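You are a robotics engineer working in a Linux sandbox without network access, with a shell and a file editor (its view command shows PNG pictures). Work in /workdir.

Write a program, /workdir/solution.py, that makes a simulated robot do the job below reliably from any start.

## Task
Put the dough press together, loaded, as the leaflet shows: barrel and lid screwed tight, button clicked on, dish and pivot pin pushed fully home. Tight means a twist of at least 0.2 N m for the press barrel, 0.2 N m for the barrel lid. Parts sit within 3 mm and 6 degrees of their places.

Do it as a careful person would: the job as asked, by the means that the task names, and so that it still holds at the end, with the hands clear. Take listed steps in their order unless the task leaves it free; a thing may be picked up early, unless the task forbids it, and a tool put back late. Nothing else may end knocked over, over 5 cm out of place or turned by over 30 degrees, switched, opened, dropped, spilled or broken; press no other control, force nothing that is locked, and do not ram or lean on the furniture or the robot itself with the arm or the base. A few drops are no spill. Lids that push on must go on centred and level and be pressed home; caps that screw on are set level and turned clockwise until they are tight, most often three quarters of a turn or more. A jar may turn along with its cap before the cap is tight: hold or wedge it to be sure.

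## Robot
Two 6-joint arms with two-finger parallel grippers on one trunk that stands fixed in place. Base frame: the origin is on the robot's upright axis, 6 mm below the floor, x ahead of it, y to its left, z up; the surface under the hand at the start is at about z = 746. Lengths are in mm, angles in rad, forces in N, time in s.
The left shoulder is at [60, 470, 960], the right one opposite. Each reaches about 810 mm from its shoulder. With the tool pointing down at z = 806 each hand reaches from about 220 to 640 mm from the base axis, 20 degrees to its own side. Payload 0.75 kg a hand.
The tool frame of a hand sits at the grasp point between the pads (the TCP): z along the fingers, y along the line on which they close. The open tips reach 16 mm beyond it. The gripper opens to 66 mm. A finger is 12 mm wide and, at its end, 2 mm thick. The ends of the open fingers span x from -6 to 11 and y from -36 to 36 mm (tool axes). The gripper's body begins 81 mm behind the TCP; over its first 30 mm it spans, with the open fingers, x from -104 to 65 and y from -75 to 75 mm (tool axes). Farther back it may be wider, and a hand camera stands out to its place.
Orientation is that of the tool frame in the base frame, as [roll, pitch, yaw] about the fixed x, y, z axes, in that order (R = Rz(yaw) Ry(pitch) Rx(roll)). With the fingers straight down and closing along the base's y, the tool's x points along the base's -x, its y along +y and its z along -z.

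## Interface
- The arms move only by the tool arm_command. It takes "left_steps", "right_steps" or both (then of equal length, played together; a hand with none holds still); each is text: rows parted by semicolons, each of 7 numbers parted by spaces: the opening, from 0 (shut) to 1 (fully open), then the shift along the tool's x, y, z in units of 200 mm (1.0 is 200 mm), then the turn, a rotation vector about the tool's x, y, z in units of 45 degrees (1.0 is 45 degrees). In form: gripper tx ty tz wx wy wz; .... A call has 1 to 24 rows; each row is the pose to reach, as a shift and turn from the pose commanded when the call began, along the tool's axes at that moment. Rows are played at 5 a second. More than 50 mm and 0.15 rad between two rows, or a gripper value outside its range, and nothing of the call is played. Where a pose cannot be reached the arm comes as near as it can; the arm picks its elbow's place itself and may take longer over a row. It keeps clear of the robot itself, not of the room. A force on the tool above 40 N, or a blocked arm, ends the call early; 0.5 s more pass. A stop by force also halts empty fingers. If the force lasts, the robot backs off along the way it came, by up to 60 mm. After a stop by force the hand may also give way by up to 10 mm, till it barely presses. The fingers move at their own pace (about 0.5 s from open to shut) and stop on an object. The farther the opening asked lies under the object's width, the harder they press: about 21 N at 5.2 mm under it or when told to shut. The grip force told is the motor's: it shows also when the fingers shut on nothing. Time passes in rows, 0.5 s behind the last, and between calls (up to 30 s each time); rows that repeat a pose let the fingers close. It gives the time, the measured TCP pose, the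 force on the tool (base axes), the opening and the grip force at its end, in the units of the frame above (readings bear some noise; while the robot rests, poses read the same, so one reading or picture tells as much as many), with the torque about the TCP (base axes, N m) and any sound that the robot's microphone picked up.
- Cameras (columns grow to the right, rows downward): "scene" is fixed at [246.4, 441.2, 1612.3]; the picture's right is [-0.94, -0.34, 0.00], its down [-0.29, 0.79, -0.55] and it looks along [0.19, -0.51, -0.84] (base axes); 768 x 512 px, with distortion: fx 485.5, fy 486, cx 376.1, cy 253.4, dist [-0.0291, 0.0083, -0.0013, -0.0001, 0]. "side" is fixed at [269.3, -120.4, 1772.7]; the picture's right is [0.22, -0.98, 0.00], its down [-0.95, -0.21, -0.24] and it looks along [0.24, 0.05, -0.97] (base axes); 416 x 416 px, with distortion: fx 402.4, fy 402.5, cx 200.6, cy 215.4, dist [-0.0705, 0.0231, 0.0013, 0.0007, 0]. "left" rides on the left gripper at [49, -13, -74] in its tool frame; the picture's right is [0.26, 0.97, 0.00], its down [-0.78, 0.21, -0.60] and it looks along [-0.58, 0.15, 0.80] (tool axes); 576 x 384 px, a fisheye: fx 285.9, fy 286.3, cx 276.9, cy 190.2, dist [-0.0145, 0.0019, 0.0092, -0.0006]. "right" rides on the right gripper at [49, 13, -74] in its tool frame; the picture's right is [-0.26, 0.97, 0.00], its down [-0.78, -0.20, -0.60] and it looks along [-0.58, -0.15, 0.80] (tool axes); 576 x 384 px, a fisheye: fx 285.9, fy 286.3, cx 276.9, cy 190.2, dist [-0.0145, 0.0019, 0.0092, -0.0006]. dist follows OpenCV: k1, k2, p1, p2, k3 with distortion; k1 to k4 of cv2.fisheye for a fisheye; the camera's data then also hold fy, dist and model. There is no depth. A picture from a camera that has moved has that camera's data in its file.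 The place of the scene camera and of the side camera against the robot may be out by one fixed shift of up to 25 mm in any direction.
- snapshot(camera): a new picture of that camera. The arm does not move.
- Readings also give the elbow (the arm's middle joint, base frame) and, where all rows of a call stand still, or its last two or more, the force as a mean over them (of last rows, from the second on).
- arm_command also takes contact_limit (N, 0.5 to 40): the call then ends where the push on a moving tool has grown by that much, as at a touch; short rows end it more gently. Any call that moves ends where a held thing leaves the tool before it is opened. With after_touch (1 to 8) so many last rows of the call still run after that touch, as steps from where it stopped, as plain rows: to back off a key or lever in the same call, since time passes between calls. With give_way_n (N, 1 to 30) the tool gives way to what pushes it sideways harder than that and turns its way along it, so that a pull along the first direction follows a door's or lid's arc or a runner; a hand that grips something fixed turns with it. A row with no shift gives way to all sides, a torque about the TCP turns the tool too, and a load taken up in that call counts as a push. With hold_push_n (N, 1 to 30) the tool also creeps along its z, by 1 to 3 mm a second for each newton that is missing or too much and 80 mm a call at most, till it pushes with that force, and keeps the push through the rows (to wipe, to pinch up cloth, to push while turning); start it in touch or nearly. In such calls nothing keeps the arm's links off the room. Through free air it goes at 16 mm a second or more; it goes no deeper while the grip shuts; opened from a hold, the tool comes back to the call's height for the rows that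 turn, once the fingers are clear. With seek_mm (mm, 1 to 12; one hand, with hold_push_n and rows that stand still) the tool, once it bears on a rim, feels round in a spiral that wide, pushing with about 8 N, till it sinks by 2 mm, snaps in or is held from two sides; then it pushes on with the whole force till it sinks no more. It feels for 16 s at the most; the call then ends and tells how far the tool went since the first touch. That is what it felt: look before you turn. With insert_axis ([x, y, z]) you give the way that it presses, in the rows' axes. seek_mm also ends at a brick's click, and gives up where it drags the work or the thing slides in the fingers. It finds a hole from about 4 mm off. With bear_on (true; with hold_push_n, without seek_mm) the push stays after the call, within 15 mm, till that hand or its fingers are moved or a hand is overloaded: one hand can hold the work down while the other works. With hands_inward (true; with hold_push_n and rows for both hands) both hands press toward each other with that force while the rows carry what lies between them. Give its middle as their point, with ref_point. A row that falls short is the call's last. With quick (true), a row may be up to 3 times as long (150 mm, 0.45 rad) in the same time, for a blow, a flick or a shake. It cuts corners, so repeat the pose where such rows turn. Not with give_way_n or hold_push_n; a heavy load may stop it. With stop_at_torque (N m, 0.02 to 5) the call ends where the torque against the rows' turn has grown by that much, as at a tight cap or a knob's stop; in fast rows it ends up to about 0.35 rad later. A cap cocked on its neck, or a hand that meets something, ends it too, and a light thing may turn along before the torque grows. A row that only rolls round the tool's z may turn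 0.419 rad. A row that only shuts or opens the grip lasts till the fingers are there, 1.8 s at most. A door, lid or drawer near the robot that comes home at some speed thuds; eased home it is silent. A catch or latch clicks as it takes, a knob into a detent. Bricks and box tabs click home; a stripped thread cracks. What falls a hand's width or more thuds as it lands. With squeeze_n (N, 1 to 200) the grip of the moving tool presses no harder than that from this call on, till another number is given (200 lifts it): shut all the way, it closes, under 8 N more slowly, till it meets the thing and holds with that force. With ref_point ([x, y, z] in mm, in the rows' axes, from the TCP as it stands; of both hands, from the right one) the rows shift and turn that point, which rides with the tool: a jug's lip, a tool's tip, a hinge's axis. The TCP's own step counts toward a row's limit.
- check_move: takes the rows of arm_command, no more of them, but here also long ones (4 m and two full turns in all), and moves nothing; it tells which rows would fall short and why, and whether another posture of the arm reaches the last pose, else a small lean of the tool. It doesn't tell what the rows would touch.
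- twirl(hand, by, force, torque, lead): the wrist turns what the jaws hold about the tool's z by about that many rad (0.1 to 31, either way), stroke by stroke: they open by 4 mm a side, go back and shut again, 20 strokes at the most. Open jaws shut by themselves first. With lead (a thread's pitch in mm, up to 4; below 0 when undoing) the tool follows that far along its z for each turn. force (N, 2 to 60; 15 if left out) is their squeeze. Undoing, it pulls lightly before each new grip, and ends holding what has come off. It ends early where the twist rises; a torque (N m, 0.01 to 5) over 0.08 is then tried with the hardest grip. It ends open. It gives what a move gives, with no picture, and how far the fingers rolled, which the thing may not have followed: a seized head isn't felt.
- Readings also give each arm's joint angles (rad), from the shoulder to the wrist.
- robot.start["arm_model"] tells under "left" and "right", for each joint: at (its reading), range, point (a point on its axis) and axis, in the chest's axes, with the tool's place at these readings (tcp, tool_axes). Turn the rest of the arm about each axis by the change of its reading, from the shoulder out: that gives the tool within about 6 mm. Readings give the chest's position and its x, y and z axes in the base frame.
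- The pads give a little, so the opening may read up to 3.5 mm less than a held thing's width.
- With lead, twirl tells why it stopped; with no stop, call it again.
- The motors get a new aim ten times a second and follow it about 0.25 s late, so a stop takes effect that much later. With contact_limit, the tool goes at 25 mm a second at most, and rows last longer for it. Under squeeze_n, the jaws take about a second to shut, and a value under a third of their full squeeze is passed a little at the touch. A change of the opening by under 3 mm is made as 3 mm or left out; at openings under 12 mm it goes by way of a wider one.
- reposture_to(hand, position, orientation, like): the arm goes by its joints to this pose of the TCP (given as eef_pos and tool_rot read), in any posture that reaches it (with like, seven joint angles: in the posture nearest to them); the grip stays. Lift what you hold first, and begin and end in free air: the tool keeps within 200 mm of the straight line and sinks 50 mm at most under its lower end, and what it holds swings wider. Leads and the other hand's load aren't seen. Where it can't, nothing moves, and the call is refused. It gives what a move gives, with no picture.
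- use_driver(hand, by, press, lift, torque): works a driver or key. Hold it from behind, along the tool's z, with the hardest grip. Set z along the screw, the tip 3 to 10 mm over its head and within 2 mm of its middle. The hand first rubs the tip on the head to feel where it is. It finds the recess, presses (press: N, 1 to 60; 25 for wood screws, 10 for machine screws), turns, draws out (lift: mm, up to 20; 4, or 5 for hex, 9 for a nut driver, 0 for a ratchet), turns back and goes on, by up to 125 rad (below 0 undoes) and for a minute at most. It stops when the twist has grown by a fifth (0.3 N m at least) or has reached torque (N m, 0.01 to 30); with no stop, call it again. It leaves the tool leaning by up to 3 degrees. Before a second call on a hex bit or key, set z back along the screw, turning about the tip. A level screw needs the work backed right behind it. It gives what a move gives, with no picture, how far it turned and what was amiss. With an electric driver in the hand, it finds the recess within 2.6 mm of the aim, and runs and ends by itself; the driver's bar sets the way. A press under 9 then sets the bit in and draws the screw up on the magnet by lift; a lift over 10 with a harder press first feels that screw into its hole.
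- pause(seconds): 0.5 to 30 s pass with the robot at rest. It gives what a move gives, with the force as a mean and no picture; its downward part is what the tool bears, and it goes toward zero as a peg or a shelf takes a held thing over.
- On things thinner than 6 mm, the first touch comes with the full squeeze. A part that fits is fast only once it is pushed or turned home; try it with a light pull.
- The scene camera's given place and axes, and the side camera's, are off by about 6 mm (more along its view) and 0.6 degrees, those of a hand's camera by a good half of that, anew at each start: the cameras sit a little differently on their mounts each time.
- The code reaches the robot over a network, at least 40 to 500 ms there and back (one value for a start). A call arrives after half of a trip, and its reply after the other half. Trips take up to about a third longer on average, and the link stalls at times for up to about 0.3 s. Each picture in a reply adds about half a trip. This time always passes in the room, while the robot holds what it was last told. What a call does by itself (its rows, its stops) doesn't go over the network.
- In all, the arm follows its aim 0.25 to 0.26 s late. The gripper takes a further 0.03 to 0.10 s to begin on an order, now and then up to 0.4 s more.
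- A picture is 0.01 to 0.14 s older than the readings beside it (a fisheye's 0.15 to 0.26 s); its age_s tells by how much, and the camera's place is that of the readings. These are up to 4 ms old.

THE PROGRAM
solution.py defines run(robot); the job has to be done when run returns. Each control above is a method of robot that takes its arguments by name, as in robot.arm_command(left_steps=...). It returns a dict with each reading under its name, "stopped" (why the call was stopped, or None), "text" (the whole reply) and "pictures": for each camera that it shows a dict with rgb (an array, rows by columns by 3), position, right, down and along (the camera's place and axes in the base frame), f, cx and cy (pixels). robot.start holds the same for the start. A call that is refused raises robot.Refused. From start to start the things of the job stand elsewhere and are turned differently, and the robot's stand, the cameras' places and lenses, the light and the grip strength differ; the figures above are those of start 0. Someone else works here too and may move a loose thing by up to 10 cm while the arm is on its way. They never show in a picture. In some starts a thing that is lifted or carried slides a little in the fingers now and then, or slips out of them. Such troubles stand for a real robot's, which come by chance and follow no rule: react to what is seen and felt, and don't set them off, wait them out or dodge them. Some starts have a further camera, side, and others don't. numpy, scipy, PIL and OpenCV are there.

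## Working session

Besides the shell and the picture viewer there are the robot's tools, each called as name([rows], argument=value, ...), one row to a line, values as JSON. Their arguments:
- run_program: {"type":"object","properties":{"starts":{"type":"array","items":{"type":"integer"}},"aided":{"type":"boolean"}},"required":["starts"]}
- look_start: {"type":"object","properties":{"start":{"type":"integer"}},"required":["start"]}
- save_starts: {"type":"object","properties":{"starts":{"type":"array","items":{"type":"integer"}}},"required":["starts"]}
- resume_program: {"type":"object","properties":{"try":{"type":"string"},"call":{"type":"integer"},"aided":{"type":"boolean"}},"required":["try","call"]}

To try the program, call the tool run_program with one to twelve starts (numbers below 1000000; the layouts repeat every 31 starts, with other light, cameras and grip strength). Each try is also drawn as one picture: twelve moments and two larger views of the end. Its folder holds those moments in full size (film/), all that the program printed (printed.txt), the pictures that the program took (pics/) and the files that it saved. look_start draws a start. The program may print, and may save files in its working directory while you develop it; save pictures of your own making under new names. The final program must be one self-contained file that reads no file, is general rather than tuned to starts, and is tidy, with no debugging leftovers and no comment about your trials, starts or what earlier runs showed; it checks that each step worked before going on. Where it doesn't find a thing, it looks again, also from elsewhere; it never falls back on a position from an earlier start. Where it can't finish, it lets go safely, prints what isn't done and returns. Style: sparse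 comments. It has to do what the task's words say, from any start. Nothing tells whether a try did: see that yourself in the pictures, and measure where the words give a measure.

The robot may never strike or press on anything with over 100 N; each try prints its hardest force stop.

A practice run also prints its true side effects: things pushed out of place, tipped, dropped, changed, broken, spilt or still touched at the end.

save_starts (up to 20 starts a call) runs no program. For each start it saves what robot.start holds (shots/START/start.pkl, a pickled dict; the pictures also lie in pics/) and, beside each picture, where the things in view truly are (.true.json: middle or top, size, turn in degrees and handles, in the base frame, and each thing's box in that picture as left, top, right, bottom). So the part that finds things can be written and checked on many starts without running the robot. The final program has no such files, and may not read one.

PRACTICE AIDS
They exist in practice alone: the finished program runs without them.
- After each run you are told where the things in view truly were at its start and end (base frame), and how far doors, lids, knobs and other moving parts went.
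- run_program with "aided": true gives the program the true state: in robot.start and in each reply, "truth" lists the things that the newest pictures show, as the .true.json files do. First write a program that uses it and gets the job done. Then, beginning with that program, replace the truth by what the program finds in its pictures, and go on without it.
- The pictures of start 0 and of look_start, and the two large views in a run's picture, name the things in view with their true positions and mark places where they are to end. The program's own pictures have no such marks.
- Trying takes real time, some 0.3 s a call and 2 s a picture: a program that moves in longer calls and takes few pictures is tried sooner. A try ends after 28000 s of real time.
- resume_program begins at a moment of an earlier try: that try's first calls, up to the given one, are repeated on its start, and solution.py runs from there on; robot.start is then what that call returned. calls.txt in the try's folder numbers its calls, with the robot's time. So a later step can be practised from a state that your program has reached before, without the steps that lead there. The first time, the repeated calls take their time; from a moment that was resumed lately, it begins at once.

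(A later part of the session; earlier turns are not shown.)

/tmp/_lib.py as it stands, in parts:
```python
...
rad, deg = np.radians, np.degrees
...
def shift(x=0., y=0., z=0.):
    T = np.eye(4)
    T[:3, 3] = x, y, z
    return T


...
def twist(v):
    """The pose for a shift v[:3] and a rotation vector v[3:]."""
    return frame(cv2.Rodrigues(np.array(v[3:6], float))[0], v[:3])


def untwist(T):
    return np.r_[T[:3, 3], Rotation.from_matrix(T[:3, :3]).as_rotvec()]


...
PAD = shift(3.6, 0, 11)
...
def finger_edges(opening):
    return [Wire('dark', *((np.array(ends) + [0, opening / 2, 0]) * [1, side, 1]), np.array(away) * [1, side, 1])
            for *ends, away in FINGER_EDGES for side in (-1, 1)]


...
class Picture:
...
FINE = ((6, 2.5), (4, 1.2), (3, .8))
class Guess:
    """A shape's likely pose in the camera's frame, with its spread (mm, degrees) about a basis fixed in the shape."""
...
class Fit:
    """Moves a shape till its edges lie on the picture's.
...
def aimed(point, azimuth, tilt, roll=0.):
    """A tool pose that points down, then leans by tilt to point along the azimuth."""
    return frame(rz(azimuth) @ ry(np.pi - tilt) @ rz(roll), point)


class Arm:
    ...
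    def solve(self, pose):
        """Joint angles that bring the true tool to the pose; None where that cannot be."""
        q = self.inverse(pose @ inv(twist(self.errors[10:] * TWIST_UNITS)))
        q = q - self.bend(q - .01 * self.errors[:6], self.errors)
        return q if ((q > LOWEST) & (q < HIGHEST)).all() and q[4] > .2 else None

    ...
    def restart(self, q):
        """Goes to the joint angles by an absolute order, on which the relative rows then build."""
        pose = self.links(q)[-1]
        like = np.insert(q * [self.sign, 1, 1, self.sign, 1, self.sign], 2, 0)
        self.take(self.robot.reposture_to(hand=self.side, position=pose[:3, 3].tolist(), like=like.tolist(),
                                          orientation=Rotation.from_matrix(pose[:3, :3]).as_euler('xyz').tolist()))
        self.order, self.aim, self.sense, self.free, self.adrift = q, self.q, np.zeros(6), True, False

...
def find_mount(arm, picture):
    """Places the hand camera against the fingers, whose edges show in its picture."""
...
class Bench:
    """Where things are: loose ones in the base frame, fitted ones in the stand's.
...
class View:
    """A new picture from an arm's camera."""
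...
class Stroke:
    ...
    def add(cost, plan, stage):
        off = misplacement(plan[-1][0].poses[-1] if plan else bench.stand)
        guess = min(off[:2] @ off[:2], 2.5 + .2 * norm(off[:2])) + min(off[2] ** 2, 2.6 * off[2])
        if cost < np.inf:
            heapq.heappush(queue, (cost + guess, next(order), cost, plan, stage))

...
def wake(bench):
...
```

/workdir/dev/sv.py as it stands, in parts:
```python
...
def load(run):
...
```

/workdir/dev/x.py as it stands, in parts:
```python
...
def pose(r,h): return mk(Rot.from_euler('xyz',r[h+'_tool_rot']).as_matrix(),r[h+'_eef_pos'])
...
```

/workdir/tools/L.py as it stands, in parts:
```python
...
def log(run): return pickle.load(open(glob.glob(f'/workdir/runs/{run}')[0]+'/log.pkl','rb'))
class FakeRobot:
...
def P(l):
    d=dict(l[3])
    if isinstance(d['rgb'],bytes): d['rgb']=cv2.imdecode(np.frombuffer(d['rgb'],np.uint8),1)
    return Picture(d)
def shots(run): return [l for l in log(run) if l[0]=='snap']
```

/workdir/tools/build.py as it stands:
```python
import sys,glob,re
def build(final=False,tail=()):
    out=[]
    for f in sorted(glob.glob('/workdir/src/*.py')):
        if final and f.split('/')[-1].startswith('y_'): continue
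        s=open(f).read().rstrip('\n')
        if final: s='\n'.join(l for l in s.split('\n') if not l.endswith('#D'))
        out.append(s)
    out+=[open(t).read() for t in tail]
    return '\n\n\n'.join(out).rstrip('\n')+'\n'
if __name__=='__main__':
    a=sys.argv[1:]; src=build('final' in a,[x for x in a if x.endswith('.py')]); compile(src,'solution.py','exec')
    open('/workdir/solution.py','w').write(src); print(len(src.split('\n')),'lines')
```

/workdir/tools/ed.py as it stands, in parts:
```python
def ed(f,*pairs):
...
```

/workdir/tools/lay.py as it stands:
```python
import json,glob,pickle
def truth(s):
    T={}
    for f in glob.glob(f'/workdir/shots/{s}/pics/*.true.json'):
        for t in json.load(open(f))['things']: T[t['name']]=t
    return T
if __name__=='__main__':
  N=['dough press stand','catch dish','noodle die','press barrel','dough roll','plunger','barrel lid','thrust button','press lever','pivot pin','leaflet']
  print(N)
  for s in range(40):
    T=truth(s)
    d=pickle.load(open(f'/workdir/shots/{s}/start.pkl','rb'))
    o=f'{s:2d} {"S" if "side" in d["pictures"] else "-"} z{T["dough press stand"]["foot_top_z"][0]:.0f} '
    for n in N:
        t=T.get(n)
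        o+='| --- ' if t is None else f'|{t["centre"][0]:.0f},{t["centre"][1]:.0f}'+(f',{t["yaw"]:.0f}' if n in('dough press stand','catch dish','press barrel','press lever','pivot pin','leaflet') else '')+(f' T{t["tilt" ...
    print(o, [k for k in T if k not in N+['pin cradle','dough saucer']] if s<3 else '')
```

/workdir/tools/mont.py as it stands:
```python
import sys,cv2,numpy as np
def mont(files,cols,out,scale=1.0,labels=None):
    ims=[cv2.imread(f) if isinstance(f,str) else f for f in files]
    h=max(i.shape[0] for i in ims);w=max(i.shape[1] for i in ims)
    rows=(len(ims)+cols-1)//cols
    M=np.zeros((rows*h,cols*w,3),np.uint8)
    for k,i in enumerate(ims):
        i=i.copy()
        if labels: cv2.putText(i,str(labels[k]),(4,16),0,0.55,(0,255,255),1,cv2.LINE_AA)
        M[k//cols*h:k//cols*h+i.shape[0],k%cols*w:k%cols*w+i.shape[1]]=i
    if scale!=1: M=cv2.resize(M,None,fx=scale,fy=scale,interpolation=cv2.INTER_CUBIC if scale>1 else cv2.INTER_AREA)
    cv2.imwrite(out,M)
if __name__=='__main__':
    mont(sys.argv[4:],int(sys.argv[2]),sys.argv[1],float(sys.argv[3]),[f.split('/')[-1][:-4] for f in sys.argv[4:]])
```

```bash
cd /workdir && cat tools/L.py; cat > dev/mounts.py <<'E'
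"""mount estimates per run, against the nominal, and refitted on later pictures"""
import sys,re; sys.path.insert(0,'/workdir/tools')
from L import *
b=Bench(FakeRobot(0)); A={'left':b.left,'right':b.right}; NOM={k:a.mount for k,a in A.items()}
for d in sorted(sum((glob.glob('/workdir/runs/'+g) for g in sys.argv[1].split(',')),[])):
    run=d.split('/')[-1]; S=shots(run)
    for side in A:
        L=[s for s in S if s[1]==side]
        m=L[-1][6]; c=untwist(inv(NOM[side])@m); c[3:]=deg(c[3:]); out=[]
        for s in [s for s in L if s[5]>60][::max(1,len(L)//14)]:
            p=P(s); g=Guess(finger_edges(s[5]),inv(m),(3,3,3,1,1,1)); f=Fit(p,g,stages=((12,5),)+FINE)
            out.append(np.r_[f.score,(m@f.pose@PAD-PAD)[:3,3]])
        out=np.array(out); good=out[out[:,0]>.6]
        print(run,side,c.round(1),'n',len(good),'/',len(out),'score',np.median(out[:,0]).round(2),'pad shift',np.median(good[:,1:],0),'sd',good[:,1:].std(0))
E
python3 dev/mounts.py '067*'
```

```text
import os; os.environ['OMP_NUM_THREADS']=os.environ['OPENBLAS_NUM_THREADS']='1'
import sys,pickle,glob,json,time; sys.path[:0]=['/workdir/tools']
import build as _b
_s=_b.build(); open('/tmp/_lib.py','w').write(_s); exec(compile(_s,'/tmp/_lib.py','exec'),globals())
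from mont import mont
from lay import truth
np.set_printoptions(precision=2,suppress=True,linewidth=170)
def snaps(run): return [l for l in pickle.load(open(glob.glob(f'/workdir/runs/{run}*')[0]+'/log.pkl','rb')) if l[0]=='snap']
def rpose(r,h): return frame(Rotation.from_euler('xyz',r[h+'_tool_rot']).as_matrix(),r[h+'_eef_pos'])
def draw(pic,fits,sc=3,box=None,size=None,flip=True):
    fits=fits if isinstance(fits,list) else [fits]
    U=np.concatenate([(f.outline if hasattr(f,'outline') else f).pixels for f in fits]+[np.zeros((0,2))])
    if box is None: box=(*np.maximum(U.min(0)-10,0),*np.minimum(U.max(0)+10,pic.size)) if len(U) else (0,0,*pic.size)
    if size: sc=size/max(box[2]-box[0],box[3]-box[1])
    im=cv2.resize((255*(pic.data['rgb'][:,:,::-1]/255.)**.7).astype(np.uint8),None,fx=sc,fy=sc,interpolation=cv2.INTER_CUBIC)
    for f in fits:
        o=f.outline if hasattr(f,'outline') else f
        for j,(u,kd) in enumerate(zip(o.pixels,o.kind)):
            good=hasattr(f,'miss') and len(f.miss)==len(o.pixels) and abs(f.miss[j])<1.2 and f.trust[j]>.08
            cv2.circle(im,tuple(int(v) for v in (u+.5)*sc*16-8),16,((0,255,0) if kd!='crease' else (255,255,0)) if good else (255,0,255),-1,cv2.LINE_AA,4)
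    b=(np.array(box)*sc).astype(int); im=im[b[1]:b[3],b[0]:b[2]]
    return (im[::-1,::-1] if flip else im).copy()
def bundle(make,par,views,free,rounds=6,R=3,sig=.8,spread=(10,10,10,5,5,5),step=3.1,quiet=False):
    """views: dict(p=Picture,T=pose in cam,T0=prior,b=blockers,kw=extra args of make,g=group id sharing a pose correction)"""
    Pr=np.diag(1/(np.array(spread,float)*[1,1,1,1.75,1.75,1.75])**2); m=len(free)
    for v in views: v.setdefault('T0',v['T'])
    for it in range(rounds):
        H=np.eye(m)*.5; g=np.zeros(m); G={}; tot=[]
        for i,v in enumerate(views):
            kw=v.get('kw',{}); p,T=v['p'],v['T']; sh=make(par,**kw); S=Outline(p,sh,T,v.get('b',()),step)
            if len(S.points)<5: continue
            pos,w=S.candidates(p,R); eye=inv(T)[:3,3]
            f=lambda T,P:((p.project(place(T,P))-S.pixels)*S.normal).sum(1)
            A=np.array([(f(T@twist(d*TWIST_UNITS*1e-3),S.points)-f(T@twist(-d*TWIST_UNITS*1e-3),S.points))/2e-3 for d in np.eye(6)]).T; B=[]
            for k in free:
                P2=np.concatenate([e[0] for s in make({**par,k:par[k]+1e-4},**kw) for e in s.edges(eye,step)])
                B.append(f(T,P2[S.keep])/1e-4 if len(P2)==len(S.keep) else np.zeros(len(A)))
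            B=np.array(B).T; B[np.abs(B)>60]=0
            q=w/(1+(pos/sig)**2)**2; r=pos[np.arange(len(q)),q.argmax(1)]; q=q.max(1); tot.append(((abs(r)<1.2)&(q>.08)).mean()); q=q/sig**2
            e=G.setdefault(v.get('g',i),dict(aa=Pr.copy(),ab=0,ar=-Pr@(untwist(inv(v['T0'])@T)/TWIST_UNITS),v=[]))
            e['aa']+=A.T@(A*q[:,None]); e['ab']+=A.T@(B*q[:,None]); e['ar']+=A.T@(q*r); e['v'].append(v)
            H+=B.T@(B*q[:,None]); g+=B.T@(q*r)
        for e in G.values(): e['i']=inv(e['aa']); H-=e['ab'].T@e['i']@e['ab']; g-=e['ab'].T@e['i']@e['ar']
        d=np.linalg.solve(H,g)
        for k,x in zip(free,d): par[k]+=x
        for e in G.values():
            for v in e['v']: v['T']=v['T']@twist(e['i']@(e['ar']-e['ab']@d)*TWIST_UNITS)
    if not quiet: print('inl %.2f'%np.mean(tot),' '.join(f'{k}={par[k]:.2f}({s:.2f})' for k,s in zip(free,np.sqrt(np.diag(inv(H))))))
def log(run): return pickle.load(open(glob.glob(f'/workdir/runs/{run}')[0]+'/log.pkl','rb'))
class FakeRobot:
    def __init__(s,n): s.start=pickle.load(open(f'/workdir/shots/{n}/start.pkl','rb'))
def P(l):
    d=dict(l[3])
    if isinstance(d['rgb'],bytes): d['rgb']=cv2.imdecode(np.frombuffer(d['rgb'],np.uint8),1)
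    return Picture(d)
def shots(run): return [l for l in log(run) if l[0]=='snap']
067_start118 left [0.8 1.1 0.2 0.5 0.  0.2] n 10 / 10 score 0.92 pad shift [-0.01 -0.02  0.01] sd [0.03 0.02 0.02]
067_start118 right [-1.8  2.2 -7.9  0.4  0.  -0. ] n 13 / 13 score 0.9 pad shift [0.   0.02 0.  ] sd [0.02 0.01 0.03]
067_start119 left [ 2.3 -5.   8.4 -0.6 -0.2 -0. ] n 8 / 9 score 0.95 pad shift [ 0.01 -0.02 -0.  ] sd [0.02 0.02 0.04]
067_start119 right [-0.6 -4.   7.8 -0.   0.2 -0.5] n 11 / 11 score 0.93 pad shift [-0.01  0.01  0.  ] sd [0.02 0.02 0.03]
067_start120 left [ 1.   0.2  1.6 -0.  -0.2 -0.1] n 9 / 9 score 0.93 pad shift [ 0.05 -0.05 -0.02] sd [0.02 0.04 0.02]
067_start120 right [-2.3 -0.7 -7.8  0.3  0.3 -0.2] n 11 / 11 score 0.87 pad shift [-0.03  0.03  0.03] sd [0.03 0.02 0.04]
067_start121 left [ 2.1 -2.7 -0.7  0.1  0.   0.3] n 11 / 11 score 0.93 pad shift [ 0.   -0.01  0.  ] sd [0.01 0.01 0.01]
067_start121 right [-1.5 -3.5  2.3  0.1 -0.2  0.3] n 13 / 13 score 0.93 pad shift [-0.01  0.01  0.01] sd [0.01 0.01 0.01]
067_start122 left [ 0.6 -1.4  4.   0.1  0.3 -0.1] n 10 / 10 score 0.93 pad shift [0. 0. 0.] sd [0.02 0.02 0.02]
067_start122 right [-2.   3.3 -7.8  0.4  0.2  0.3] n 17 / 17 score 0.91 pad shift [-0.01  0.03  0.  ] sd [0.03 0.02 0.05]
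067_start123 left [ 3.9 -1.2 -5.8 -0.1  0.2 -0.1] n 11 / 11 score 0.91 pad shift [-0.01  0.   -0.01] sd [0.02 0.01 0.02]
067_start123 right [ 0.2  1.7 -2.4  0.1  0.1  0.3] n 13 / 13 score 0.94 pad shift [-0.01  0.01  0.01] sd [0.01 0.01 0.01]
067_start124 left [-0.1 -3.3  5.9 -0.1  0.1  0.4] n 9 / 10 score 0.93 pad shift [-0.01 -0.01 -0.01] sd [0.02 0.01 0.02]
067_start124 right [-0.3  2.1  6.6 -0.6  0.4 -0. ] n 11 / 11 score 0.94 pad shift [-0.01 -0.    0.  ] sd [0.01 0.01 0.01]
067_start125 left [-0.  -0.6 -8.5  0.3  0.4 -0.1] n 9 / 10 score 0.91 pad shift [0. 0. 0.] sd [0.03 0.01 0.03]
067_start125 right [-1.2  1.9  0.1  0.4  0.3  0.1] n 12 / 12 score 0.85 pad shift [-0.04  0.02 -0.01] sd [0.04 0.04 0.03]
067_start126 left [-3.2 -4.7 -4.9  0.3  0.4  0.4] n 12 / 12 score 0.9 pad shift [-0.01  0.   -0.  ] sd [0.01 0.01 0.02]
067_start126 right [-3.3  0.1 -6.6  0.4  0.   0.2] n 12 / 12 score 0.93 pad shift [-0.01 -0.    0.01] sd [0.01 0.01 0.01]
067_start127 left [-1.3  1.5  3.1  0.4  0.1  0.2] n 10 / 10 score 0.88 pad shift [-0.   -0.   -0.04] sd [0.03 0.03 0.04]
067_start127 right [-1.2  0.4 -1.1  0.2  0.9 -1.1] n 13 / 13 score 0.7 pad shift [-0.04  0.    0.08] sd [0.05 0.02 0.13]
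067_start128 left [-0.9 -0.3 -2.4  0.1  0.2  0.3] n 11 / 11 score 0.91 pad shift [-0.01 -0.01 -0.01] sd [0.02 0.01 0.03]
067_start128 right [ 1.9 -3.7  1.3 -0.3  0.1  0.2] n 11 / 11 score 0.91 pad shift [-0.01  0.01  0.01] sd [0.02 0.02 0.02]
067_start129 left [-1.  -6.1 -1.   0.   0.3  0.1] n 10 / 10 score 0.9 pad shift [-0.    0.01 -0.01] sd [0.01 0.01 0.01]
067_start129 right [ 1.3  2.4 -4.  -0.1  0.1 -0.2] n 13 / 13 score 0.91 pad shift [0.   0.01 0.02] sd [0.01 0.01 0.02]
```

```bash
cd /workdir && ls runs/067_start127/pics | head -5; ls shots | wc -l; cat > dev/mounts2.py <<'E'
"""find_mount from the start pictures of all runs; compare with a many-start fit"""
import sys,re; sys.path.insert(0,'/workdir/tools')
from L import *
b=Bench(FakeRobot(0)); A={'left':b.left,'right':b.right}
seen=set()
for d in sorted(sum((glob.glob('/workdir/runs/'+g) for g in sys.argv[1].split(',')),[])):
    run=d.split('/')[-1]
    if run[4:] in seen or not os.path.exists(d+'/log.pkl'): continue
    seen.add(run[4:]); print(run, os.listdir(d+'/pics')[:3]); break
E
python3 dev/mounts2.py '067*'; grep -n "mount" src/e_arm.py src/h_bench.py; sed -n 1,75p src/e_arm.py
```

```text
000_left.json
000_left.png
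000_right.json
000_right.png
000_scene.json
40
067_start118 ['136_right.png', '088_left.png', '266_left.png']
src/e_arm.py:32:        self.mount = inv(self.links(self.q)[-1]) @ self.picture.pose
src/e_arm.py:57:        return self.tool(q) @ self.mount
# ---------------------------------------------------------------- one arm

LOWEST = np.array([-3, -1.75, .36, -3, -1.78, -3])
HIGHEST = np.array([3, 1.218, 3, 3, 2.14, 3])
FLANGE = shift(199.7) @ ry(np.pi / 2)
# Rough masses along the arm: the link that carries each, its place there, its weight in N.
WEIGHTS = ((1, (30, 0, 150), 8), (2, (150, 0, 0), 9), (3, (0, 0, 0), 3), (5, (75, 0, 8), 8))
AT_PADS = [(5, (211, 0, 0), 1)]
DEAD_BAND = np.array([2.1, 6.8, 5.8, 2.7, 2.9, 2.7])
SAG, SLACK = np.array([0, -2.53, 0, -13, -7, 0]), np.array([0, -1.8, -5.9, 0, 0, 0])
GIVE = np.array([5.7, 3.7, 3, 12, 12, 0])


def aimed(point, azimuth, tilt, roll=0.):
    """A tool pose that points down, then leans by tilt to point along the azimuth."""
    return frame(rz(azimuth) @ ry(np.pi - tilt) @ rz(roll), point)


class Arm:
    """Joint vectors are in the motors' terms; poses are true ones, as far as calibrated."""

    def __init__(self, robot, side):
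        self.robot, self.side, self.sign = robot, side, 1 if side == 'right' else -1
        self.shoulder = np.array([60, -470. * self.sign, 960])
        self.errors = np.zeros(16)
        self.opening, self.held, self.hold, self.grasp, self.haven = OPEN, None, None, None, None
        self.burden, self.heard, self.stops = 0, '', []
        self.take(robot.start)
        self.order = self.aim = self.q
        self.sense, self.bias, self.free, self.adrift = np.zeros(6), np.zeros((2, 6)), True, True
        self.picture = Picture(robot.start['pictures'][side])
        self.mount = inv(self.links(self.q)[-1]) @ self.picture.pose

    def links(self, q):
        chain = [frame(rz(q[0]), self.shoulder)]
        for step in (ry(q[1]), frame(ry(q[2] - np.pi / 2), (59.55, 0, 300)), frame(rx(q[3]), (300, 0, 0)),
                     ry(q[4]), rx(q[5]), FLANGE):
            chain.append(chain[-1] @ step)
        return chain

    def loads(self, q, weights=WEIGHTS, pull=-UP):
        """The torque of the weights on each joint in N m."""
        chain, (x, y, z), torque = np.array(self.links(q)), pull, np.zeros(6)
        across = chain[range(6), :3, (2, 1, 1, 0, 1, 0)] @ np.array([(0, z, -y), (-z, 0, x), (y, -x, 0)])
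        for link, spot, weight in weights:
            torque[:link + 1] += weight / 1000 * ((place(chain[link], spot) - chain[:link + 1, :3, 3]) * across[:link + 1]).sum(1)
        return torque

    def bend(self, q, errors):
        return .01 * (errors[:6] + np.r_[0, errors[6:10], 0] * self.loads(q))

    def tool(self, q=None, errors=None):
        q, errors = self.q if q is None else q, self.errors if errors is None else errors
        return self.links(q + self.bend(q, errors))[-1] @ twist(errors[10:] * TWIST_UNITS)

    def camera(self, q=None):
        return self.tool(q) @ self.mount

    def inverse(self, poses, flip=1):
        """Joint angles for poses of the ideal arm, elbow up; not numbers beyond its reach."""
        wrist = poses[..., :3, 3] - 199.7 * poses[..., :3, 2] - self.shoulder
        x, y, z = wrist[..., 0], wrist[..., 1], wrist[..., 2]
        upper, offset = np.hypot(59.55, 300), np.arctan2(59.55, 300)
        cosine = (x * x + y * y + z * z - upper ** 2 - 300 ** 2) / (600 * upper)
        elbow, waist = np.arccos(np.where(abs(cosine) < 1, cosine, np.nan)), np.arctan2(y, x)
        pitch = np.arctan2(np.hypot(x, y), z) - np.arctan2(300 * np.sin(elbow), upper + 300 * cosine) - offset
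        M = flip * ry(np.pi / 2 - pitch - elbow - offset) @ rz(-waist) @ poses @ ry(-np.pi / 2)
        return np.stack([waist, pitch, elbow + offset, np.arctan2(M[..., 1, 0], -M[..., 2, 0]),
                         flip * np.arccos(np.clip(flip * M[..., 0, 0], -1, 1)), np.arctan2(M[..., 0, 1], M[..., 0, 2])], -1)

    def solve(self, pose):
        """Joint angles that bring the true tool to the pose; None where that cannot be."""
        q = self.inverse(pose @ inv(twist(self.errors[10:] * TWIST_UNITS)))
        q = q - self.bend(q - .01 * self.errors[:6], self.errors)
        return q if ((q > LOWEST) & (q < HIGHEST)).all() and q[4] > .2 else None
```

```bash
cd /workdir && cat runs/067_start127/pics/000_right.json; cat > dev/mounts2.py <<'E'
"""find_mount from the start pictures of all runs"""
import sys,re; sys.path.insert(0,'/workdir/tools')
from L import *
b=Bench(FakeRobot(0)); A={'left':b.left,'right':b.right}; NOM={k:a.mount for k,a in A.items()}
def cases():
    seen=set()
    for d in sorted(glob.glob('/workdir/runs/*'))[::-1]:
        run=d.split('/')[-1]
        if run[4:] in seen or not os.path.exists(d+'/pics/000_left.png'): continue
        seen.add(run[4:])
        for side in A:
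            j=json.load(open(f'{d}/pics/000_{side}.json')); j['rgb']=cv2.imread(f'{d}/pics/000_{side}.png')[:,:,::-1].copy()
            yield run,side,Picture(j)
if __name__=='__main__':
    R=[]
    for run,side,p in cases():
        g=Guess(finger_edges(65.9),inv(NOM[side]),(3,3,3,1,1,1))
        f=Fit(p,g,stages=((45, 30), (30, 15), (22, 11), (12, 5)) + FINE)
        g2=Guess(finger_edges(65.9),inv(NOM[side]),(3,3,6,.4,.4,.4),NOM[side])
        fs=[Fit(p,g2,shift(z=z)@g2.pose,stages=((45, 30), (30, 15), (22, 11), (12, 5)) + FINE) for z in (0,-7,7)]
        best=max(fs+[f],key=lambda f:f.merit)
        c=untwist(inv(NOM[side])@inv(best.pose)); c[3:]=deg(c[3:])
        e=[norm((inv(best.pose)@x.pose@PAD-PAD)[:3,3]) for x in [f]+fs]
        R.append(np.r_[c,best.score])
        if max(e)>.3 or best.score<.8: print(run,side,c,'scores',np.array([x.score for x in [f]+fs]),'err',np.array(e))
    R=np.array(R); print(len(R),R.mean(0),R.std(0),abs(R).max(0),R[:,6].min())
E
time python3 dev/mounts2.py
```

```text
{"position": [282.7, -114.5, 1071.5], "right": [0.254, 0.9671, -0.012], "down": [0.7822, -0.1981, 0.5907], "along": [0.5689, -0.1595, -0.8068], "f": 285.9, "cx": 276.9, "cy": 190.2, "fy": 286.3, "dist": [-0.0145, 0.0019, 0.0092, -0.0006], "model": "fisheye", "age_s": 0.158}067_start127 right [ 2.8   2.06 -7.89  0.16 -0.18 -0.36] scores [0.94 0.94 0.7  0.94] err [0.02 0.   7.84 0.  ]
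052_start33 right [ 2.37  2.91 -6.63 -0.29 -0.12 -0.07] scores [0.97 0.97 0.61 0.97] err [0.01 0.   7.41 0.  ]
260 [-0.23 -0.5  -0.    0.01  0.1   0.05  0.94] [1.91 2.23 4.21 0.22 0.21 0.21 0.04] [ 6.16  6.37 10.56  0.75  0.66  0.71  1.  ] 0.8539325842696629
real	0m33.271s
user	0m32.362s
sys	0m0.127s
```

```bash
cd /workdir && cat > /tmp/a.py <<'E'
import sys; sys.path.insert(0,'/workdir/tools'); sys.path.insert(0,'/workdir/dev')
from mounts2 import *
R=[]
for n in sorted(os.listdir('/workdir/shots'))[:40]:
    bb=Bench(FakeRobot(n))
    for a in bb.arms:
        c=untwist(inv(NOM[a.side])@a.mount); c[3:]=deg(c[3:]); R.append(np.r_[c,a.width])
R=np.array(R); print(R.mean(0),R.std(0))
rng=np.random.default_rng(1); bad=[0,0,0]
ST=((45, 30), (30, 15), (22, 11), (12, 5)) + FINE
for run,side,p in cases():
    g2=Guess(finger_edges(65.9),inv(NOM[side]),(3,3,6,.4,.4,.4),NOM[side]); true=Fit(p,g2,stages=ST)
    for k in range(2):
        m=NOM[side]@twist(rng.normal(size=6)*np.r_[1.5,1.5,3,rad([.2,.2,.2])])
        old=Fit(p,Guess(finger_edges(65.9),inv(m),(3,3,3,1,1,1)),stages=ST)
        g=Guess(finger_edges(65.9),inv(m),(3,3,6,.4,.4,.4),m)
        fs=[Fit(p,g,shift(z=z)@g.pose,ST) for z in (0,-7,7)]
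        for i,f in enumerate((old,fs[0],max(fs,key=lambda f:f.merit))): bad[i]+=norm((inv(true.pose)@f.pose@PAD-PAD)[:3,3])>.5
print(bad)
E
time python3 /tmp/a.py
```

```text
[ 0.01 -0.01  0.03 -0.04  0.05  0.04 65.98] [0.17 0.2  0.21 0.06 0.07 0.06 0.07]
[np.int64(3), np.int64(0), np.int64(0)]
real	1m19.074s
user	1m17.616s
sys	0m0.163s
```

```bash
cd /workdir && cat tools/ed.py && python3 - <<'E'
import sys; sys.path.insert(0,'tools')
from ed import ed
ed('f_', ('def find_mount','\n\nclass Calibration'), '''def find_mount(arm, pictures):
    """Places the hand camera against the open fingers, whose edges show in its pictures."""
    guess = Guess(finger_edges(arm.width), inv(arm.mount), (3, 3, 6, .4, .4, .4), arm.mount)
    fit = max((Fit(picture, guess, shift(z=z) @ guess.pose, ((45, 30), (30, 15), (22, 11), (12, 5)) + FINE)
               for picture in pictures for z in (0, -7, 7)), key=lambda fit: fit.score)
    if fit.score > .6:
        arm.mount = inv(fit.pose)
''')
ed('m_', ('def wake','\n\ndef take_stock'), '''def wake(bench):
    for arm in bench.arms[::-1]:
        arm.restart(arm.solve(aimed((340, -440 * arm.sign, bench.table + 315), 0, 0)))
        find_mount(arm, [arm.picture, View(bench, arm).picture])
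''')
ed('i_s', '''            if other.merit > fit.merit + .04:
''', '''            if other.merit > fit.merit + .04 and other.score > spread[0] / 10:
''')
E
grep -n "TROUBLE" runs/067_start121/out.txt | cut -c180-; sed -n 1,400p runs/067_start121/out.txt | awk '$1>=60 && $1<=94' | cut -c1-200
```

```text
def ed(f,*pairs):
    p='/workdir/'+(f if '/' in f else __import__('glob').glob('/workdir/src/'+f+'*')[0][9:]); s=open(p).read()
    for a,b in zip(pairs[::2],pairs[1::2]):
        if isinstance(a,tuple):
            i=s.index(a[0]); j=s.index(a[1],i) if a[1] else len(s); s=s[:i]+b+s[j:]
        else:
            assert s.count(a)==1,(f,s.count(a),a); s=s.replace(a,b)
    open(p,'w').write(s)
se is now the measured one') place_stand>make_stroke>glide>follow>send
ose is now the measured one') place_stand>make_stroke>glide>follow>send
ose is now the measured one') place_stand>make_stroke>glide>follow>send
60   held lever score 0.92 0.66 n 182 moved [ 1.43  0.05 -2.  ] [-0.23 -0.19  0.03]
61 travel left [601.87 168.09 808.56] q [-0.47  0.94  0.94 -0.19  1.01  0.7 ] vias 0 miss [1.15 1.51 0.54] w 11.60 
62 glide left [601.87 168.09 771.56] miss [ 0.19 -0.4   0.11] [0.11 0.04 0.05] F [-1.4  2.   0.7] [ 0.14  0.23 -0.06] w 11.60 
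63 glide left [601.87 168.09 760.56] miss [ 0.15 -0.41  2.48] [ 0.14 -0.1  -0.15] F [-1.5  0.8  3.1] [ 0.    0.16 -0.08] w 11.60 
65 grip left 30.20 30.60 0.20 
66 glide left [600.92 168.36 804.72] miss [-0.73 -0.08  0.67] [ 0.01  0.21 -0.02] F [-0.9 -0.6 -4.6] [-0.12 -0.2   0.02] w 30.60 
66 ASIDE dish left -> [295.   420.   741.85] cost 0.17
67 travel left [337.55 390.97 813.16] q [-0.3   0.14  2.33  0.04  0.68 -0.04] vias 2 miss [-2.9   2.5  -0.76] w 66.00 
68   fit ['dish'] score 0.97 n 160 moved [ 0.82  1.78 -3.  ] [-0.11  0.23  0.15]
69 glide left [338.39 392.86 804.15] miss [ 1.73 -0.57  0.43] [-0.08 -0.49 -0.03] F [-4.9  0.6  2.7] [ 0.13  0.2  -0.02] w 66.00 
70 glide left [338.39 392.86 773.15] miss [1.11 0.13 0.08] [-0.12  0.01  0.12] F [ 0.1 -0.1  3.4] [0.06 0.22 0.04] w 66.00 
71 glide left [338.39 392.86 765.15] miss [ 0.91 -0.48  1.43] [-0.1  -0.11  0.15] F [1.8 0.2 4.1] [0.04 0.21 0.04] w 66.00 
72 grip left 0 55.10 30.90 
73 glide left [338.39 392.86 810.15] miss [ 0.51  0.92 -0.45] [ 0.    0.01 -0.07] F [-1.5 -0.7 -6.8] [-0.11 -0.26 -0.01] w 55.10 
74   held dish score 0.82 0.60 n 188 moved [ 0.87 -0.08  2.61] [0.14 0.78 0.36]
75 travel left [339.28 420.08 811.53] q [-0.2   0.13  2.36  0.05  0.65 -0.19] vias 0 miss [-0.27  0.09 -0.58] w 55.10 
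76 glide left [339.28 420.08 774.53] miss [-0.62  0.31  1.23] [ 0.17 -0.29  0.35] F [1.9 0.9 3.6] [0.01 0.2  0.03] w 55.10 
77 glide left [339.28 420.08 763.53] miss [ 2.22 -0.67  2.68] [-0.05 -0.3   0.1 ] F [-7.6  0.5 16.5] [0.41 0.21 0.  ] w 55.10 
79 grip left 66.00 66.00 0.00 
80 glide left [342.48 419.68 811.4 ] miss [ 0.79 -0.7  -0.43] [-0.29  0.13 -0.29] F [-0.7  1.  -4.9] [-0.08 -0.21  0.01] w 66.00 
80 hand left [-0.14 -0.2  -0.97]
81 travel left [236.58 333.62 810.99] q [-0.46  0.02  2.56 -0.36  0.66  1.31] vias 0 miss [ 1.26 -0.76  0.73] w 33.00 
82   fit ['stand'] score 0.71 n 207 moved [-0.06  1.04  0.44] [ 0.11 -0.05  0.13]
83 glide left [236.36 334.49 791.49] miss [ 1.12 -0.92 -1.39] [0.18 0.2  0.31] F [2.  0.3 3.9] [ 0.06  0.23 -0.08] w 0.00 
84 glide left [236.36 334.49 766.49] miss [-0.01  0.16  0.46] [ 0.07  0.21 -0.3 ] F [ 1.2 -1.6  4. ] [ 0.04  0.2  -0.07] w 0.00 
84 TRUE stand [294.2  270.93 742.  ] -13.00 tilt 0
85 glide left [278.15 337.77 766.53] miss [-6.4  -1.75  1.5 ] [-0.02  1.09 -0.52] F [-14.5   2.7  10.6] [-0.12 -0.11  0.07] w 0.00 
85 pushed [-6.4  -1.75  1.5 ] [ 3.84  1.05 -0.9 ]
85 TRUE stand [307.57 266.39 742.  ] -20.00 tilt 0
86 glide left [320.31 340.78 765.67] miss [-8.6  -2.61  2.11] [-0.3   1.24 -1.04] F [-18.7   4.3  18.3] [-0.03 -0.19 -0.04] w 0.00 
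86 pushed [-4.76 -1.56  1.21] [ 6.7   1.99 -1.63]
86 TRUE stand [333.29 260.87 742.  ] -31.00 tilt 0
87 glide left [361.15 336.34 764.97] miss [-3.96  0.49  3.83] [-0.17  0.63 -0.73] F [-14.4   6.2  13.6] [ 0.   -0.21  0.  ] w 0.00 
87 pushed [2.74 2.47 2.2 ] [ 5.06  0.5  -2.95]
87 TRUE stand [359.63 254.45 742.  ] -45.00 tilt 0
88 STOP stopped in row 3 (left hand): the force on the tool passed its limit at 40 N (the readings are from after the stop); the commanded pose is now the measured one
90 glide left [358.29 336.92 769.04] miss [ 3.   -2.28  4.07] [-0.13 -0.71 -0.  ] F [ 5.8 -2.9 -4.7] [ 0.07 -0.02 -0.02] w 0.00 
91 glide left [358.29 336.92 814.04] miss [ 1.4  -0.73  4.83] [-0.33 -0.99 -0.04] F [-0.6 -0.1 -5.6] [-0.02 -0.2   0.05] w 0.00 
91 TROUBLE Stopped('the left arm stopped: stopped in row 3 (left hand): the force on the tool passed its limit at 40 N (the readings are from after the stop); the commanded pose is now the measured on
92 glide left [358.29 336.92 814.04] miss [ 0.7  -0.19  5.33] [-0.33 -0.65 -0.1 ] F [-5.   0.4  0. ] [ 0.   -0.22  0.07] w 0.00 
93 glide right [ 380.   -440.    971.85] miss [2.34 0.54 2.92] [-0.1  -0.8  -0.09] F [-5.7 -0.6 -0.9] [0.01 0.21 0.  ] w 66.00 
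```

```bash
cd /workdir && cat src/l_stand.py; sed -n 76,200p src/e_arm.py
```

```text
# ---------------------------------------------------------------- bringing the stand within reach of both hands
# It is too heavy to lift: shut fingers tow it by its ring, or turn it by a push near a corner.

WORK_PLACE, LEEWAY = np.array([390., 35., -66.]), np.array([35., 70., 36.])
BALANCE, FOOT_SPREAD = np.array([33., -3, 0]), 80.
FOOTPRINT = Box('none', (-60, 105), (-75, 65), (-999, 999))
CORNERS = np.array(list(itertools.product((-60, 105), (-75, 65), [0], [1])))
# Points on the base's sides, and the inward direction there.
PUSH_POINTS = [((x, y, 8), (0, -np.sign(y), 0)) for x in (-44, 89) for y in (-75, 65)]
PUSH_POINTS += [((x, y, 8), (-np.sign(x), 0, 0)) for x in (-60, 105) for y in (-59, 49)]


class Stroke:
    """The stand's poses during one push, with the fingertips' place at each."""

    def __init__(self, poses, tips):
        self.poses, self.tips = np.concatenate([poses[:1], poses]), tips
        self.checks, self.arm, self.attitude = np.linspace(0, len(poses), 5).astype(int), None, None

    def zones(self):
        return [(STAND, pose) for pose in self.poses[::-2]] + [(FINGERS, tool) for tool in moved(self.attitude, self.tips[::3])]

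    def gaps(self, points):
        """How far each point lies from the stand before the stroke, and at the least from stand and fingers during it."""
        gaps = FOOTPRINT.gap((points - self.poses[self.checks, None, :3, 3]) @ self.poses[self.checks, :3, :3])
        return gaps[0], np.minimum(gaps, norm(points[:, :2] - self.tips[self.checks, None, :2], axis=-1) - 16).min(0)

    def choose_hand(self, bench):
        """Chooses the arm and the tool's attitude that suit the stroke best, and gives their cost."""
        options, ends, ways = [], self.tips[[0, -1]], unit(self.tips[[1, -1]] - self.tips[[0, -2]])
        for arm in bench.arms:
            attitudes = rz(arm.bearing(ends[0])) @ PUSHING
            costs = strain(arm, moved(attitudes, np.r_[self.tips[::-4], ends[:1], ends + UP * HOVER][:, None])).max(0)
            costs += 12 * np.maximum(.2 - attitudes[:, :3, 2] @ ways.T, 0).max(1) ** 2 + 20 * np.maximum(.9 + attitudes[:, 2, 2], 0)
            options += [(cost, arm, attitude) for cost, attitude in zip(costs, attitudes) if cost < 9]
        for cost, self.arm, self.attitude in sorted(options, key=first):
            if self.misses(bench, bench.loose):
                return cost
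        return np.inf

    def misses(self, bench, obstacles):
        return all(bench.clearance(self.arm, self.arm.solve(moved(self.attitude, self.tips[i])), 0,
                                   {**obstacles, STAND: self.poses[i], COLUMN: self.poses[i]}, [STAND]) > 11 for i in self.checks)


PUSHING = np.array([aimed((0, 0, 0), *rad(angles)) @ shift(-3.6, 0, -16)
                    for angles in itertools.product(range(-88, 89, 22), (2, 14, 24, 34, 45), (0, -45, 45))])


def tow(stand, goal):
    step, lever = np.r_[goal - stand[:2, 3], 0], -stand[:3, :3] @ BALANCE
    shares, askew = np.linspace(0, 1, 2 + int(norm(step) / 8)), np.angle(complex(*step[:2]) / complex(*lever[:2]))
    fading = np.exp(-shares * norm(step) * norm(lever) / (FOOT_SPREAD ** 2 + lever @ lever))
    poses = moved(stand @ rz(askew - 2 * np.arctan(np.tan(askew / 2) * fading)), np.outer(shares, step))
    return Stroke(poses, np.r_[poses[:, :3, 3], poses[-1:, :3, 3] + 9 * unit(step)] + 49 * UP)


def shove(stand, point, inward, angle):
    leverage = np.cross(point - BALANCE, inward)[2]
    centre = shift(*BALANCE + np.cross(UP, inward) * FOOT_SPREAD ** 2 / leverage)
    poses = stand @ centre @ rz(np.sign(leverage) * np.linspace(0, angle, 2 + int(angle / .05))) @ inv(centre)
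    return Stroke(poses, np.r_[[place(stand, point - 18 * inward)], poses[:, :3] @ np.r_[point - 4 * inward, 1]])


def strokes_from(stand):
    goals = [WORK_PLACE[:2] + offset for offset in itertools.product((-20, 0, 20, 50), (-50, -20, 10, 40, 70))]
    goals += list(stand[:2, 3] + circle(8, 45)[:, :2])
    return ([tow(stand, goal) for goal in goals if norm(goal - stand[:2, 3]) > 15]
            + [shove(stand, *np.array(push, float), rad(angle)) for push in PUSH_POINTS for angle in (18, 35, 55)])


def misplacement(stand):
    x, y, yaw = np.r_[stand[:2, 3], deg(heading(stand))] - WORK_PLACE
    return abs(np.array([x, y, wrap(yaw, 360)])) / LEEWAY


def can_pass_on(bench, thing):
    """Whether there is a spot on the table where both arms can take the thing."""
    return any(len({grip[1] for grip in grips(bench, thing, spot)}) == 2 for spot in free_spots(bench, thing, [], MIDWAY)[:40])


def work_cost(bench, poses):
    """How awkward the assembly would be with the stand as it is supposed to be."""
    bench.fitted, cost = {}, screwing(bench, 165)[0]
    for thing, seat in SEATS.items():
        if thing in (DISH, DOUGH, LEVER, PIN) and cost < np.inf:
            seated, least = seating(bench, thing)
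            nearer = min(bench.arms, key=lambda arm: norm(arm.shoulder - poses[thing][:3, 3]))
            workable = any(seated(nearer, grasp)[0] < 3 for grasp in thing.grasps) or can_pass_on(bench, thing)
            detour = least + (2.5 if workable else 20)
            cost += min((price / 4 + min(seated(arm, grasp)[0], detour) for price, arm, grasp, _ in grips(bench, thing, poses[thing])),
                        default=np.inf if thing in HOLDERS else detour)
        bench.fitted[thing] = seat
    return cost


def plan_strokes(bench, fixed):
    """A best-first search for strokes that end with the stand well placed; each comes with the things in its way."""
    points = [place(pose, thing.points) for thing, pose in bench.loose.items()]
    things, firsts, points = list(bench.loose), np.cumsum([0] + [len(each) for each in points[:-1]]), np.concatenate(points)
    movable, queue, order, visited = [thing for thing in things if thing not in fixed], [], itertools.count(), set()

    def add(cost, plan, stage):
        off = misplacement(plan[-1][0].poses[-1] if plan else bench.stand)
        guess = min(off[:2] @ off[:2], 2.5 + .2 * norm(off[:2])) + min(off[2] ** 2, 2.6 * off[2])
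        if cost < np.inf:
            heapq.heappush(queue, (cost + guess, next(order), cost, plan, stage))

    add(0, [], 'reached')
    while queue and len(visited) < 250:
        _, _, cost, plan, stage = heapq.heappop(queue)
        stand = plan[-1][0].poses[-1] if plan else bench.stand
        supposed, cell = bench.supposing(stand, movable), tuple(np.r_[stand[:2, 3] / 18, heading(stand) / .2].round())
        if stage == 'done':
            note('PLAN', cost, len(visited), *[('tow' if s.tips[0][2] > bench.table + 30 else 'shove', *np.r_[s.poses[-1][:2, 3], deg(heading(s.poses[-1]))].round().astype(int).tolist(), *[t.name for t in near]) for s, near in plan])  #D
            return plan
        if stage == 'final':
            lane = min(footprint_gap(LANE, stand, place(bench.loose[thing], thing.points)).min() for thing in fixed)
            add(cost + (max(work_cost(supposed, bench.loose) - 3.5, 0) / 2 if lane > 8 else np.inf), plan, 'done')
        elif stage == 'proposed' and cell not in visited:
            add(cost + plan[-1][0].choose_hand(supposed) / 2, plan, 'reached')
        elif cell not in visited:
            visited.add(cell)
            if misplacement(stand).max() < 1.4:
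                add(cost, plan, 'final')
            cleared = [thing for _, near in plan for thing in near]
            for stroke in strokes_from(stand):
                before, during = (np.minimum.reduceat(gaps, firsts) for gaps in stroke.gaps(points))
                near = {thing: gap for thing, was, gap in zip(things, before, during) if gap < min(20, was - 2)}
                price = sum(.4 * (thing not in cleared) if thing in movable else (20 - gap) / 4 + 20 * (gap < 5) for thing, gap in near.items())
                overhang = bench.ground.gap(CORNERS @ stroke.poses[:, :3].transpose(0, 2, 1)).max(1)
                price += max(overhang.max() - max(overhang[0], 8), 0) / 4
                add(cost + 1.8 + price, plan + [(stroke, [thing for thing in near if thing in movable])], 'proposed')
    raise Blocked('no way to move the stand')


def make_stroke(bench, stroke):
    arm, attitude = stroke.arm, stroke.attitude
    note('hand', arm.side, attitude[:3, 2])  #D
    arm.opening = OPEN / 2
    bench.travel(arm, moved(attitude, stroke.tips[0] + UP * HOVER))
    tools, lead = moved(attitude, place(sight(bench, arm) @ inv(stroke.poses[0]), stroke.tips)), np.zeros(3)
    arm.opening = 0
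    arm.glide(shift(z=25) @ tools[0], 5, .6)
    arm.glide(tools[0], 6)
    tell(STAND)  #D
    try:
        for part in np.array_split(tools[1:], 1 + len(tools) // 4):
            miss = arm.glide(moved(part[-1], lead), 6) + lead
            lead = np.clip(lead - .6 * miss, [-15, -15, -14], 15)
            note('pushed', miss, lead); tell(STAND)  #D
            if norm(miss) > 28:
                break
    finally:
        done = norm(tools[:, :3, 3] - arm.tool()[:3, 3], axis=1).argmin()
        bench.calibration.disturb(15, .3, stroke.poses[done] @ inv(stroke.poses[0]))
        arm.relax()
        back = moved(arm.tool(), 4 * unit(stroke.tips[-2] - stroke.tips[-1]))
        arm.haven = shift(z=HOVER) @ back
        arm.glide(back)
        arm.glide(arm.haven, 12, .3)
    note('EXPECTED', stroke.poses[-1][:2, 3], deg(heading(stroke.poses[-1]))); tell(STAND)  #D
    if not measure_stand(bench, [arm, arm.partner], 1):
        raise Trouble('the stand is not where it was put')


def place_stand(bench):
    stuck, cramped = [], False
    for _ in range(20):
        fixed = [thing for thing in bench.loose if thing not in MOVABLE] + stuck
        plan = plan_strokes(bench, fixed)
        goal = plan[-1][0].poses[-1] if plan else bench.stand
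        zones = [zone for stroke, _ in plan for zone in stroke.zones()] + [(LANE, goal)]
        if not plan:
            break
        stroke, near = plan[0]
        try:
            for thing, pose in bench.poses([STAND, *fixed]).items():
                if thing in near or not stroke.misses(bench, {thing: pose}):
                    set_aside(bench, thing, stroke.zones() if cramped else zones, pose[:2, 3])
        except Blocked:
            if thing not in bench.loose:
                raise
            stuck, cramped = stuck + [thing] * cramped, True
            continue
        make_stroke(bench, stroke)
        stuck, cramped = [], False
    else:
        raise Trouble('the stand does not come to its place')
    for thing, pose in bench.poses([STAND, DISH, *fixed]).items():
        if footprint_gap(LANE, goal, place(pose, thing.points)).min() < 12:
            set_aside(bench, thing, zones, pose[:2, 3])
    for arm in bench.arms:
        measure_stand(bench, [arm], 3, 6)

    def reach(self, pose):
        q = self.solve(pose)
        if q is None:
            raise Trouble(f'a pose is beyond the {self.side} arm')
        return q

    def stuck_at(self, tools):
        """How often the arm was stopped near each tool pose."""
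        return sum(norm((tools - stop) * [2, 2, 2, 1 / 80], axis=(-2, -1)) < 1 for stop in self.stops)

    def bearing(self, point):
        return np.arctan2(point[1] - self.shoulder[1], point[0] - self.shoulder[0])

    def take(self, reply):
        def reading(name):
            return np.array(reply[f'{self.side}_{name}'], float)

        q = np.delete(reading('joint angles'), 2) * [self.sign, 1, 1, self.sign, 1, self.sign]
        finer = self.inverse(frame(Rotation.from_euler('xyz', reading('tool_rot')).as_matrix(), reading('eef_pos')), np.sign(q[4]))
        self.q = finer if abs(finer - q).max() < .003 else q
        self.width, self.torque = float(reading('gripper_width')), -reading('moment') @ self.links(q)[-1][:3, 2]
        self.heard += reply.get('heard') or ''
        self.force, self.moment = reading('contact_force'), reading('moment')  #D
        self.reply = reply  #D

    def restart(self, q):
        """Goes to the joint angles by an absolute order, on which the relative rows then build."""
        pose = self.links(q)[-1]
        like = np.insert(q * [self.sign, 1, 1, self.sign, 1, self.sign], 2, 0)
        self.take(self.robot.reposture_to(hand=self.side, position=pose[:3, 3].tolist(), like=like.tolist(),
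                                          orientation=Rotation.from_matrix(pose[:3, :3]).as_euler('xyz').tolist()))
        self.order, self.aim, self.sense, self.free, self.adrift = q, self.q, np.zeros(6), True, False

    def recover(self):
        """A stop leaves the standing order unknown; this sets it anew."""
        if self.adrift:
            self.restart(self.q + self.lag(self.q, np.zeros(6)))

    def send(self, orders, **options):
        """Plays joint orders as rows, adding rows in between where they lie too far apart."""
        rows, last = [], self.order
        for order in orders:
            for count in itertools.count(1):
                poses = [self.links(q)[-1] for q in np.linspace(last, order, count + 1)]
                steps = np.array([untwist(inv(a) @ b) for a, b in zip(poses, poses[1:])])
                if norm(steps[:, :3], axis=1).max() < 47 and norm(steps[:, 3:], axis=1).max() < .145:
                    break
            rows += zip(np.linspace(last, order, count + 1)[1:], poses[1:])
            last = order
        for start in range(0, len(rows), 24):
            part, origin = rows[start:start + 24], inv(self.links(self.order)[-1])
            table = [np.r_[self.opening / OPEN, untwist(origin @ pose) / np.repeat([200, np.pi / 4], 3)] for _, pose in part]
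            text = ';'.join(' '.join(f'{value:.6f}' for value in row) for row in table)
            before = self.q  #D
            reply = self.robot.arm_command(**{self.side + '_steps': text}, **options)
            self.take(reply)
            self.order = part[-1][0]
            LOG.append(('move', self.side, before, np.array([o for o, _ in part]), self.q, {k: v for k, v in reply.items() if k != 'pictures'}))  #D
            if reply['stopped'] or 'out of reach' in reply['text']:
                note('STOP', sound(reply))  #D
                for arm in (self, self.partner):
                    arm.take(reply)
                    arm.order, arm.aim, arm.free, arm.adrift = arm.q, arm.q, True, True
                if not reply['stopped'] or 'force' in reply['stopped']:
                    self.stops.append(self.tool())
                raise Stopped(f'the {self.side} arm stopped: {reply["stopped"] or "out of reach"}')

    def lag(self, q, sense):
        """How far each joint stays behind its order, for the sense in which it last moved."""
        loads, extra = self.loads(q), self.burden * self.loads(q, AT_PADS)
        band = DEAD_BAND + [0, 1.41 * abs(loads[1] + extra[1]), 0, 0, 0, 0]
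        learnt = (self.bias[0] * (1 - sense) + self.bias[1] * (1 + sense)) / 2
        return (band * sense + SAG * loads - GIVE * extra + SLACK) / 1000 + learnt

    def follow(self, path, learn=0., push=0 * UP, **options):
        """Runs through joint vectors, leading each joint by its lag and for a push in N; in free air it learns from what is left."""
        orders, last = [], self.q if self.free else self.aim
        for q in path:
            moves = abs(q - last) > np.array([.6, 2, 1.5, 1.5, 1.5, 2]) / 1000
            self.sense = np.where(moves, np.sign(q - last), self.sense)
            last = np.where(moves, q, last)
            orders.append(np.minimum(q + self.lag(q, self.sense) + GIVE * self.loads(q, AT_PADS, push) / 1000, HIGHEST))
        self.aim, self.free = path[-1], learn > 0
        self.send(orders + orders[-1:], **options)
        share = np.array([self.sense <= 0, self.sense >= 0]) * .7 + .3
        self.bias = np.clip(self.bias + learn * share * np.clip(self.aim - self.q, -.01, .01), -.02, .02)

    def line(self, start, end, pace):
        """Joint vectors along a straight line, pace mm apart; None where it leaves the reach."""
        length = max(norm(end[:3, 3] - start[:3, 3]), 100 * norm(untwist(inv(start) @ end)[3:]))
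        path = [self.solve(between(start, end, t)) for t in np.linspace(0, 1, 2 + int(length / pace))[1:]]
        return None if any(q is None for q in path) or abs(np.diff([self.aim] + path, axis=0)).max() > 1 else path

    def glide(self, pose, pace=8, learn=0., push=0 * UP):
        """Goes straight to the pose, and tells by how much the tool misses it."""
        path = self.line(self.tool(self.q if self.free else self.aim), pose, pace)
        if path is None:
            raise Trouble(f'a pose is beyond the {self.side} arm')
        self.follow(path, learn, push)
        miss = self.tool()[:3, 3] - pose[:3, 3]
        note('glide', self.side, pose[:3, 3], 'miss', miss, deg(untwist(self.tool() @ inv(pose))[3:]), 'F', self.force, self.moment, 'w', self.width, sound(self.reply))  #D
        return miss

    def jab(self, by, rows):
        """Darts by the shift for so many rows, and back."""
        self.follow([self.reach(moved(self.tool(self.aim), by))] * rows + [self.aim])

    def settle(self, pose, pace=4):
        """Glides to a pose in free air, and corrects what is left."""
        for _ in range(3):
            if norm(self.glide(pose, pace, .6)) < 1.8:
                break

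    def grip(self, opening, squeeze=200):
        self.opening = opening
        self.send([self.order] * (3 if opening else 5 if squeeze > 30 else 12), squeeze_n=squeeze)
        note('grip', self.side, opening, self.width, self.reply[self.side + '_finger_force'], sound(self.reply))  #D

    def relax(self):
        """Takes back whatever the arm pushes or pulls with."""
        self.aim, self.free, self.burden = self.q, True, 0
        self.send([self.q + self.lag(self.q, self.sense * .6)])
```

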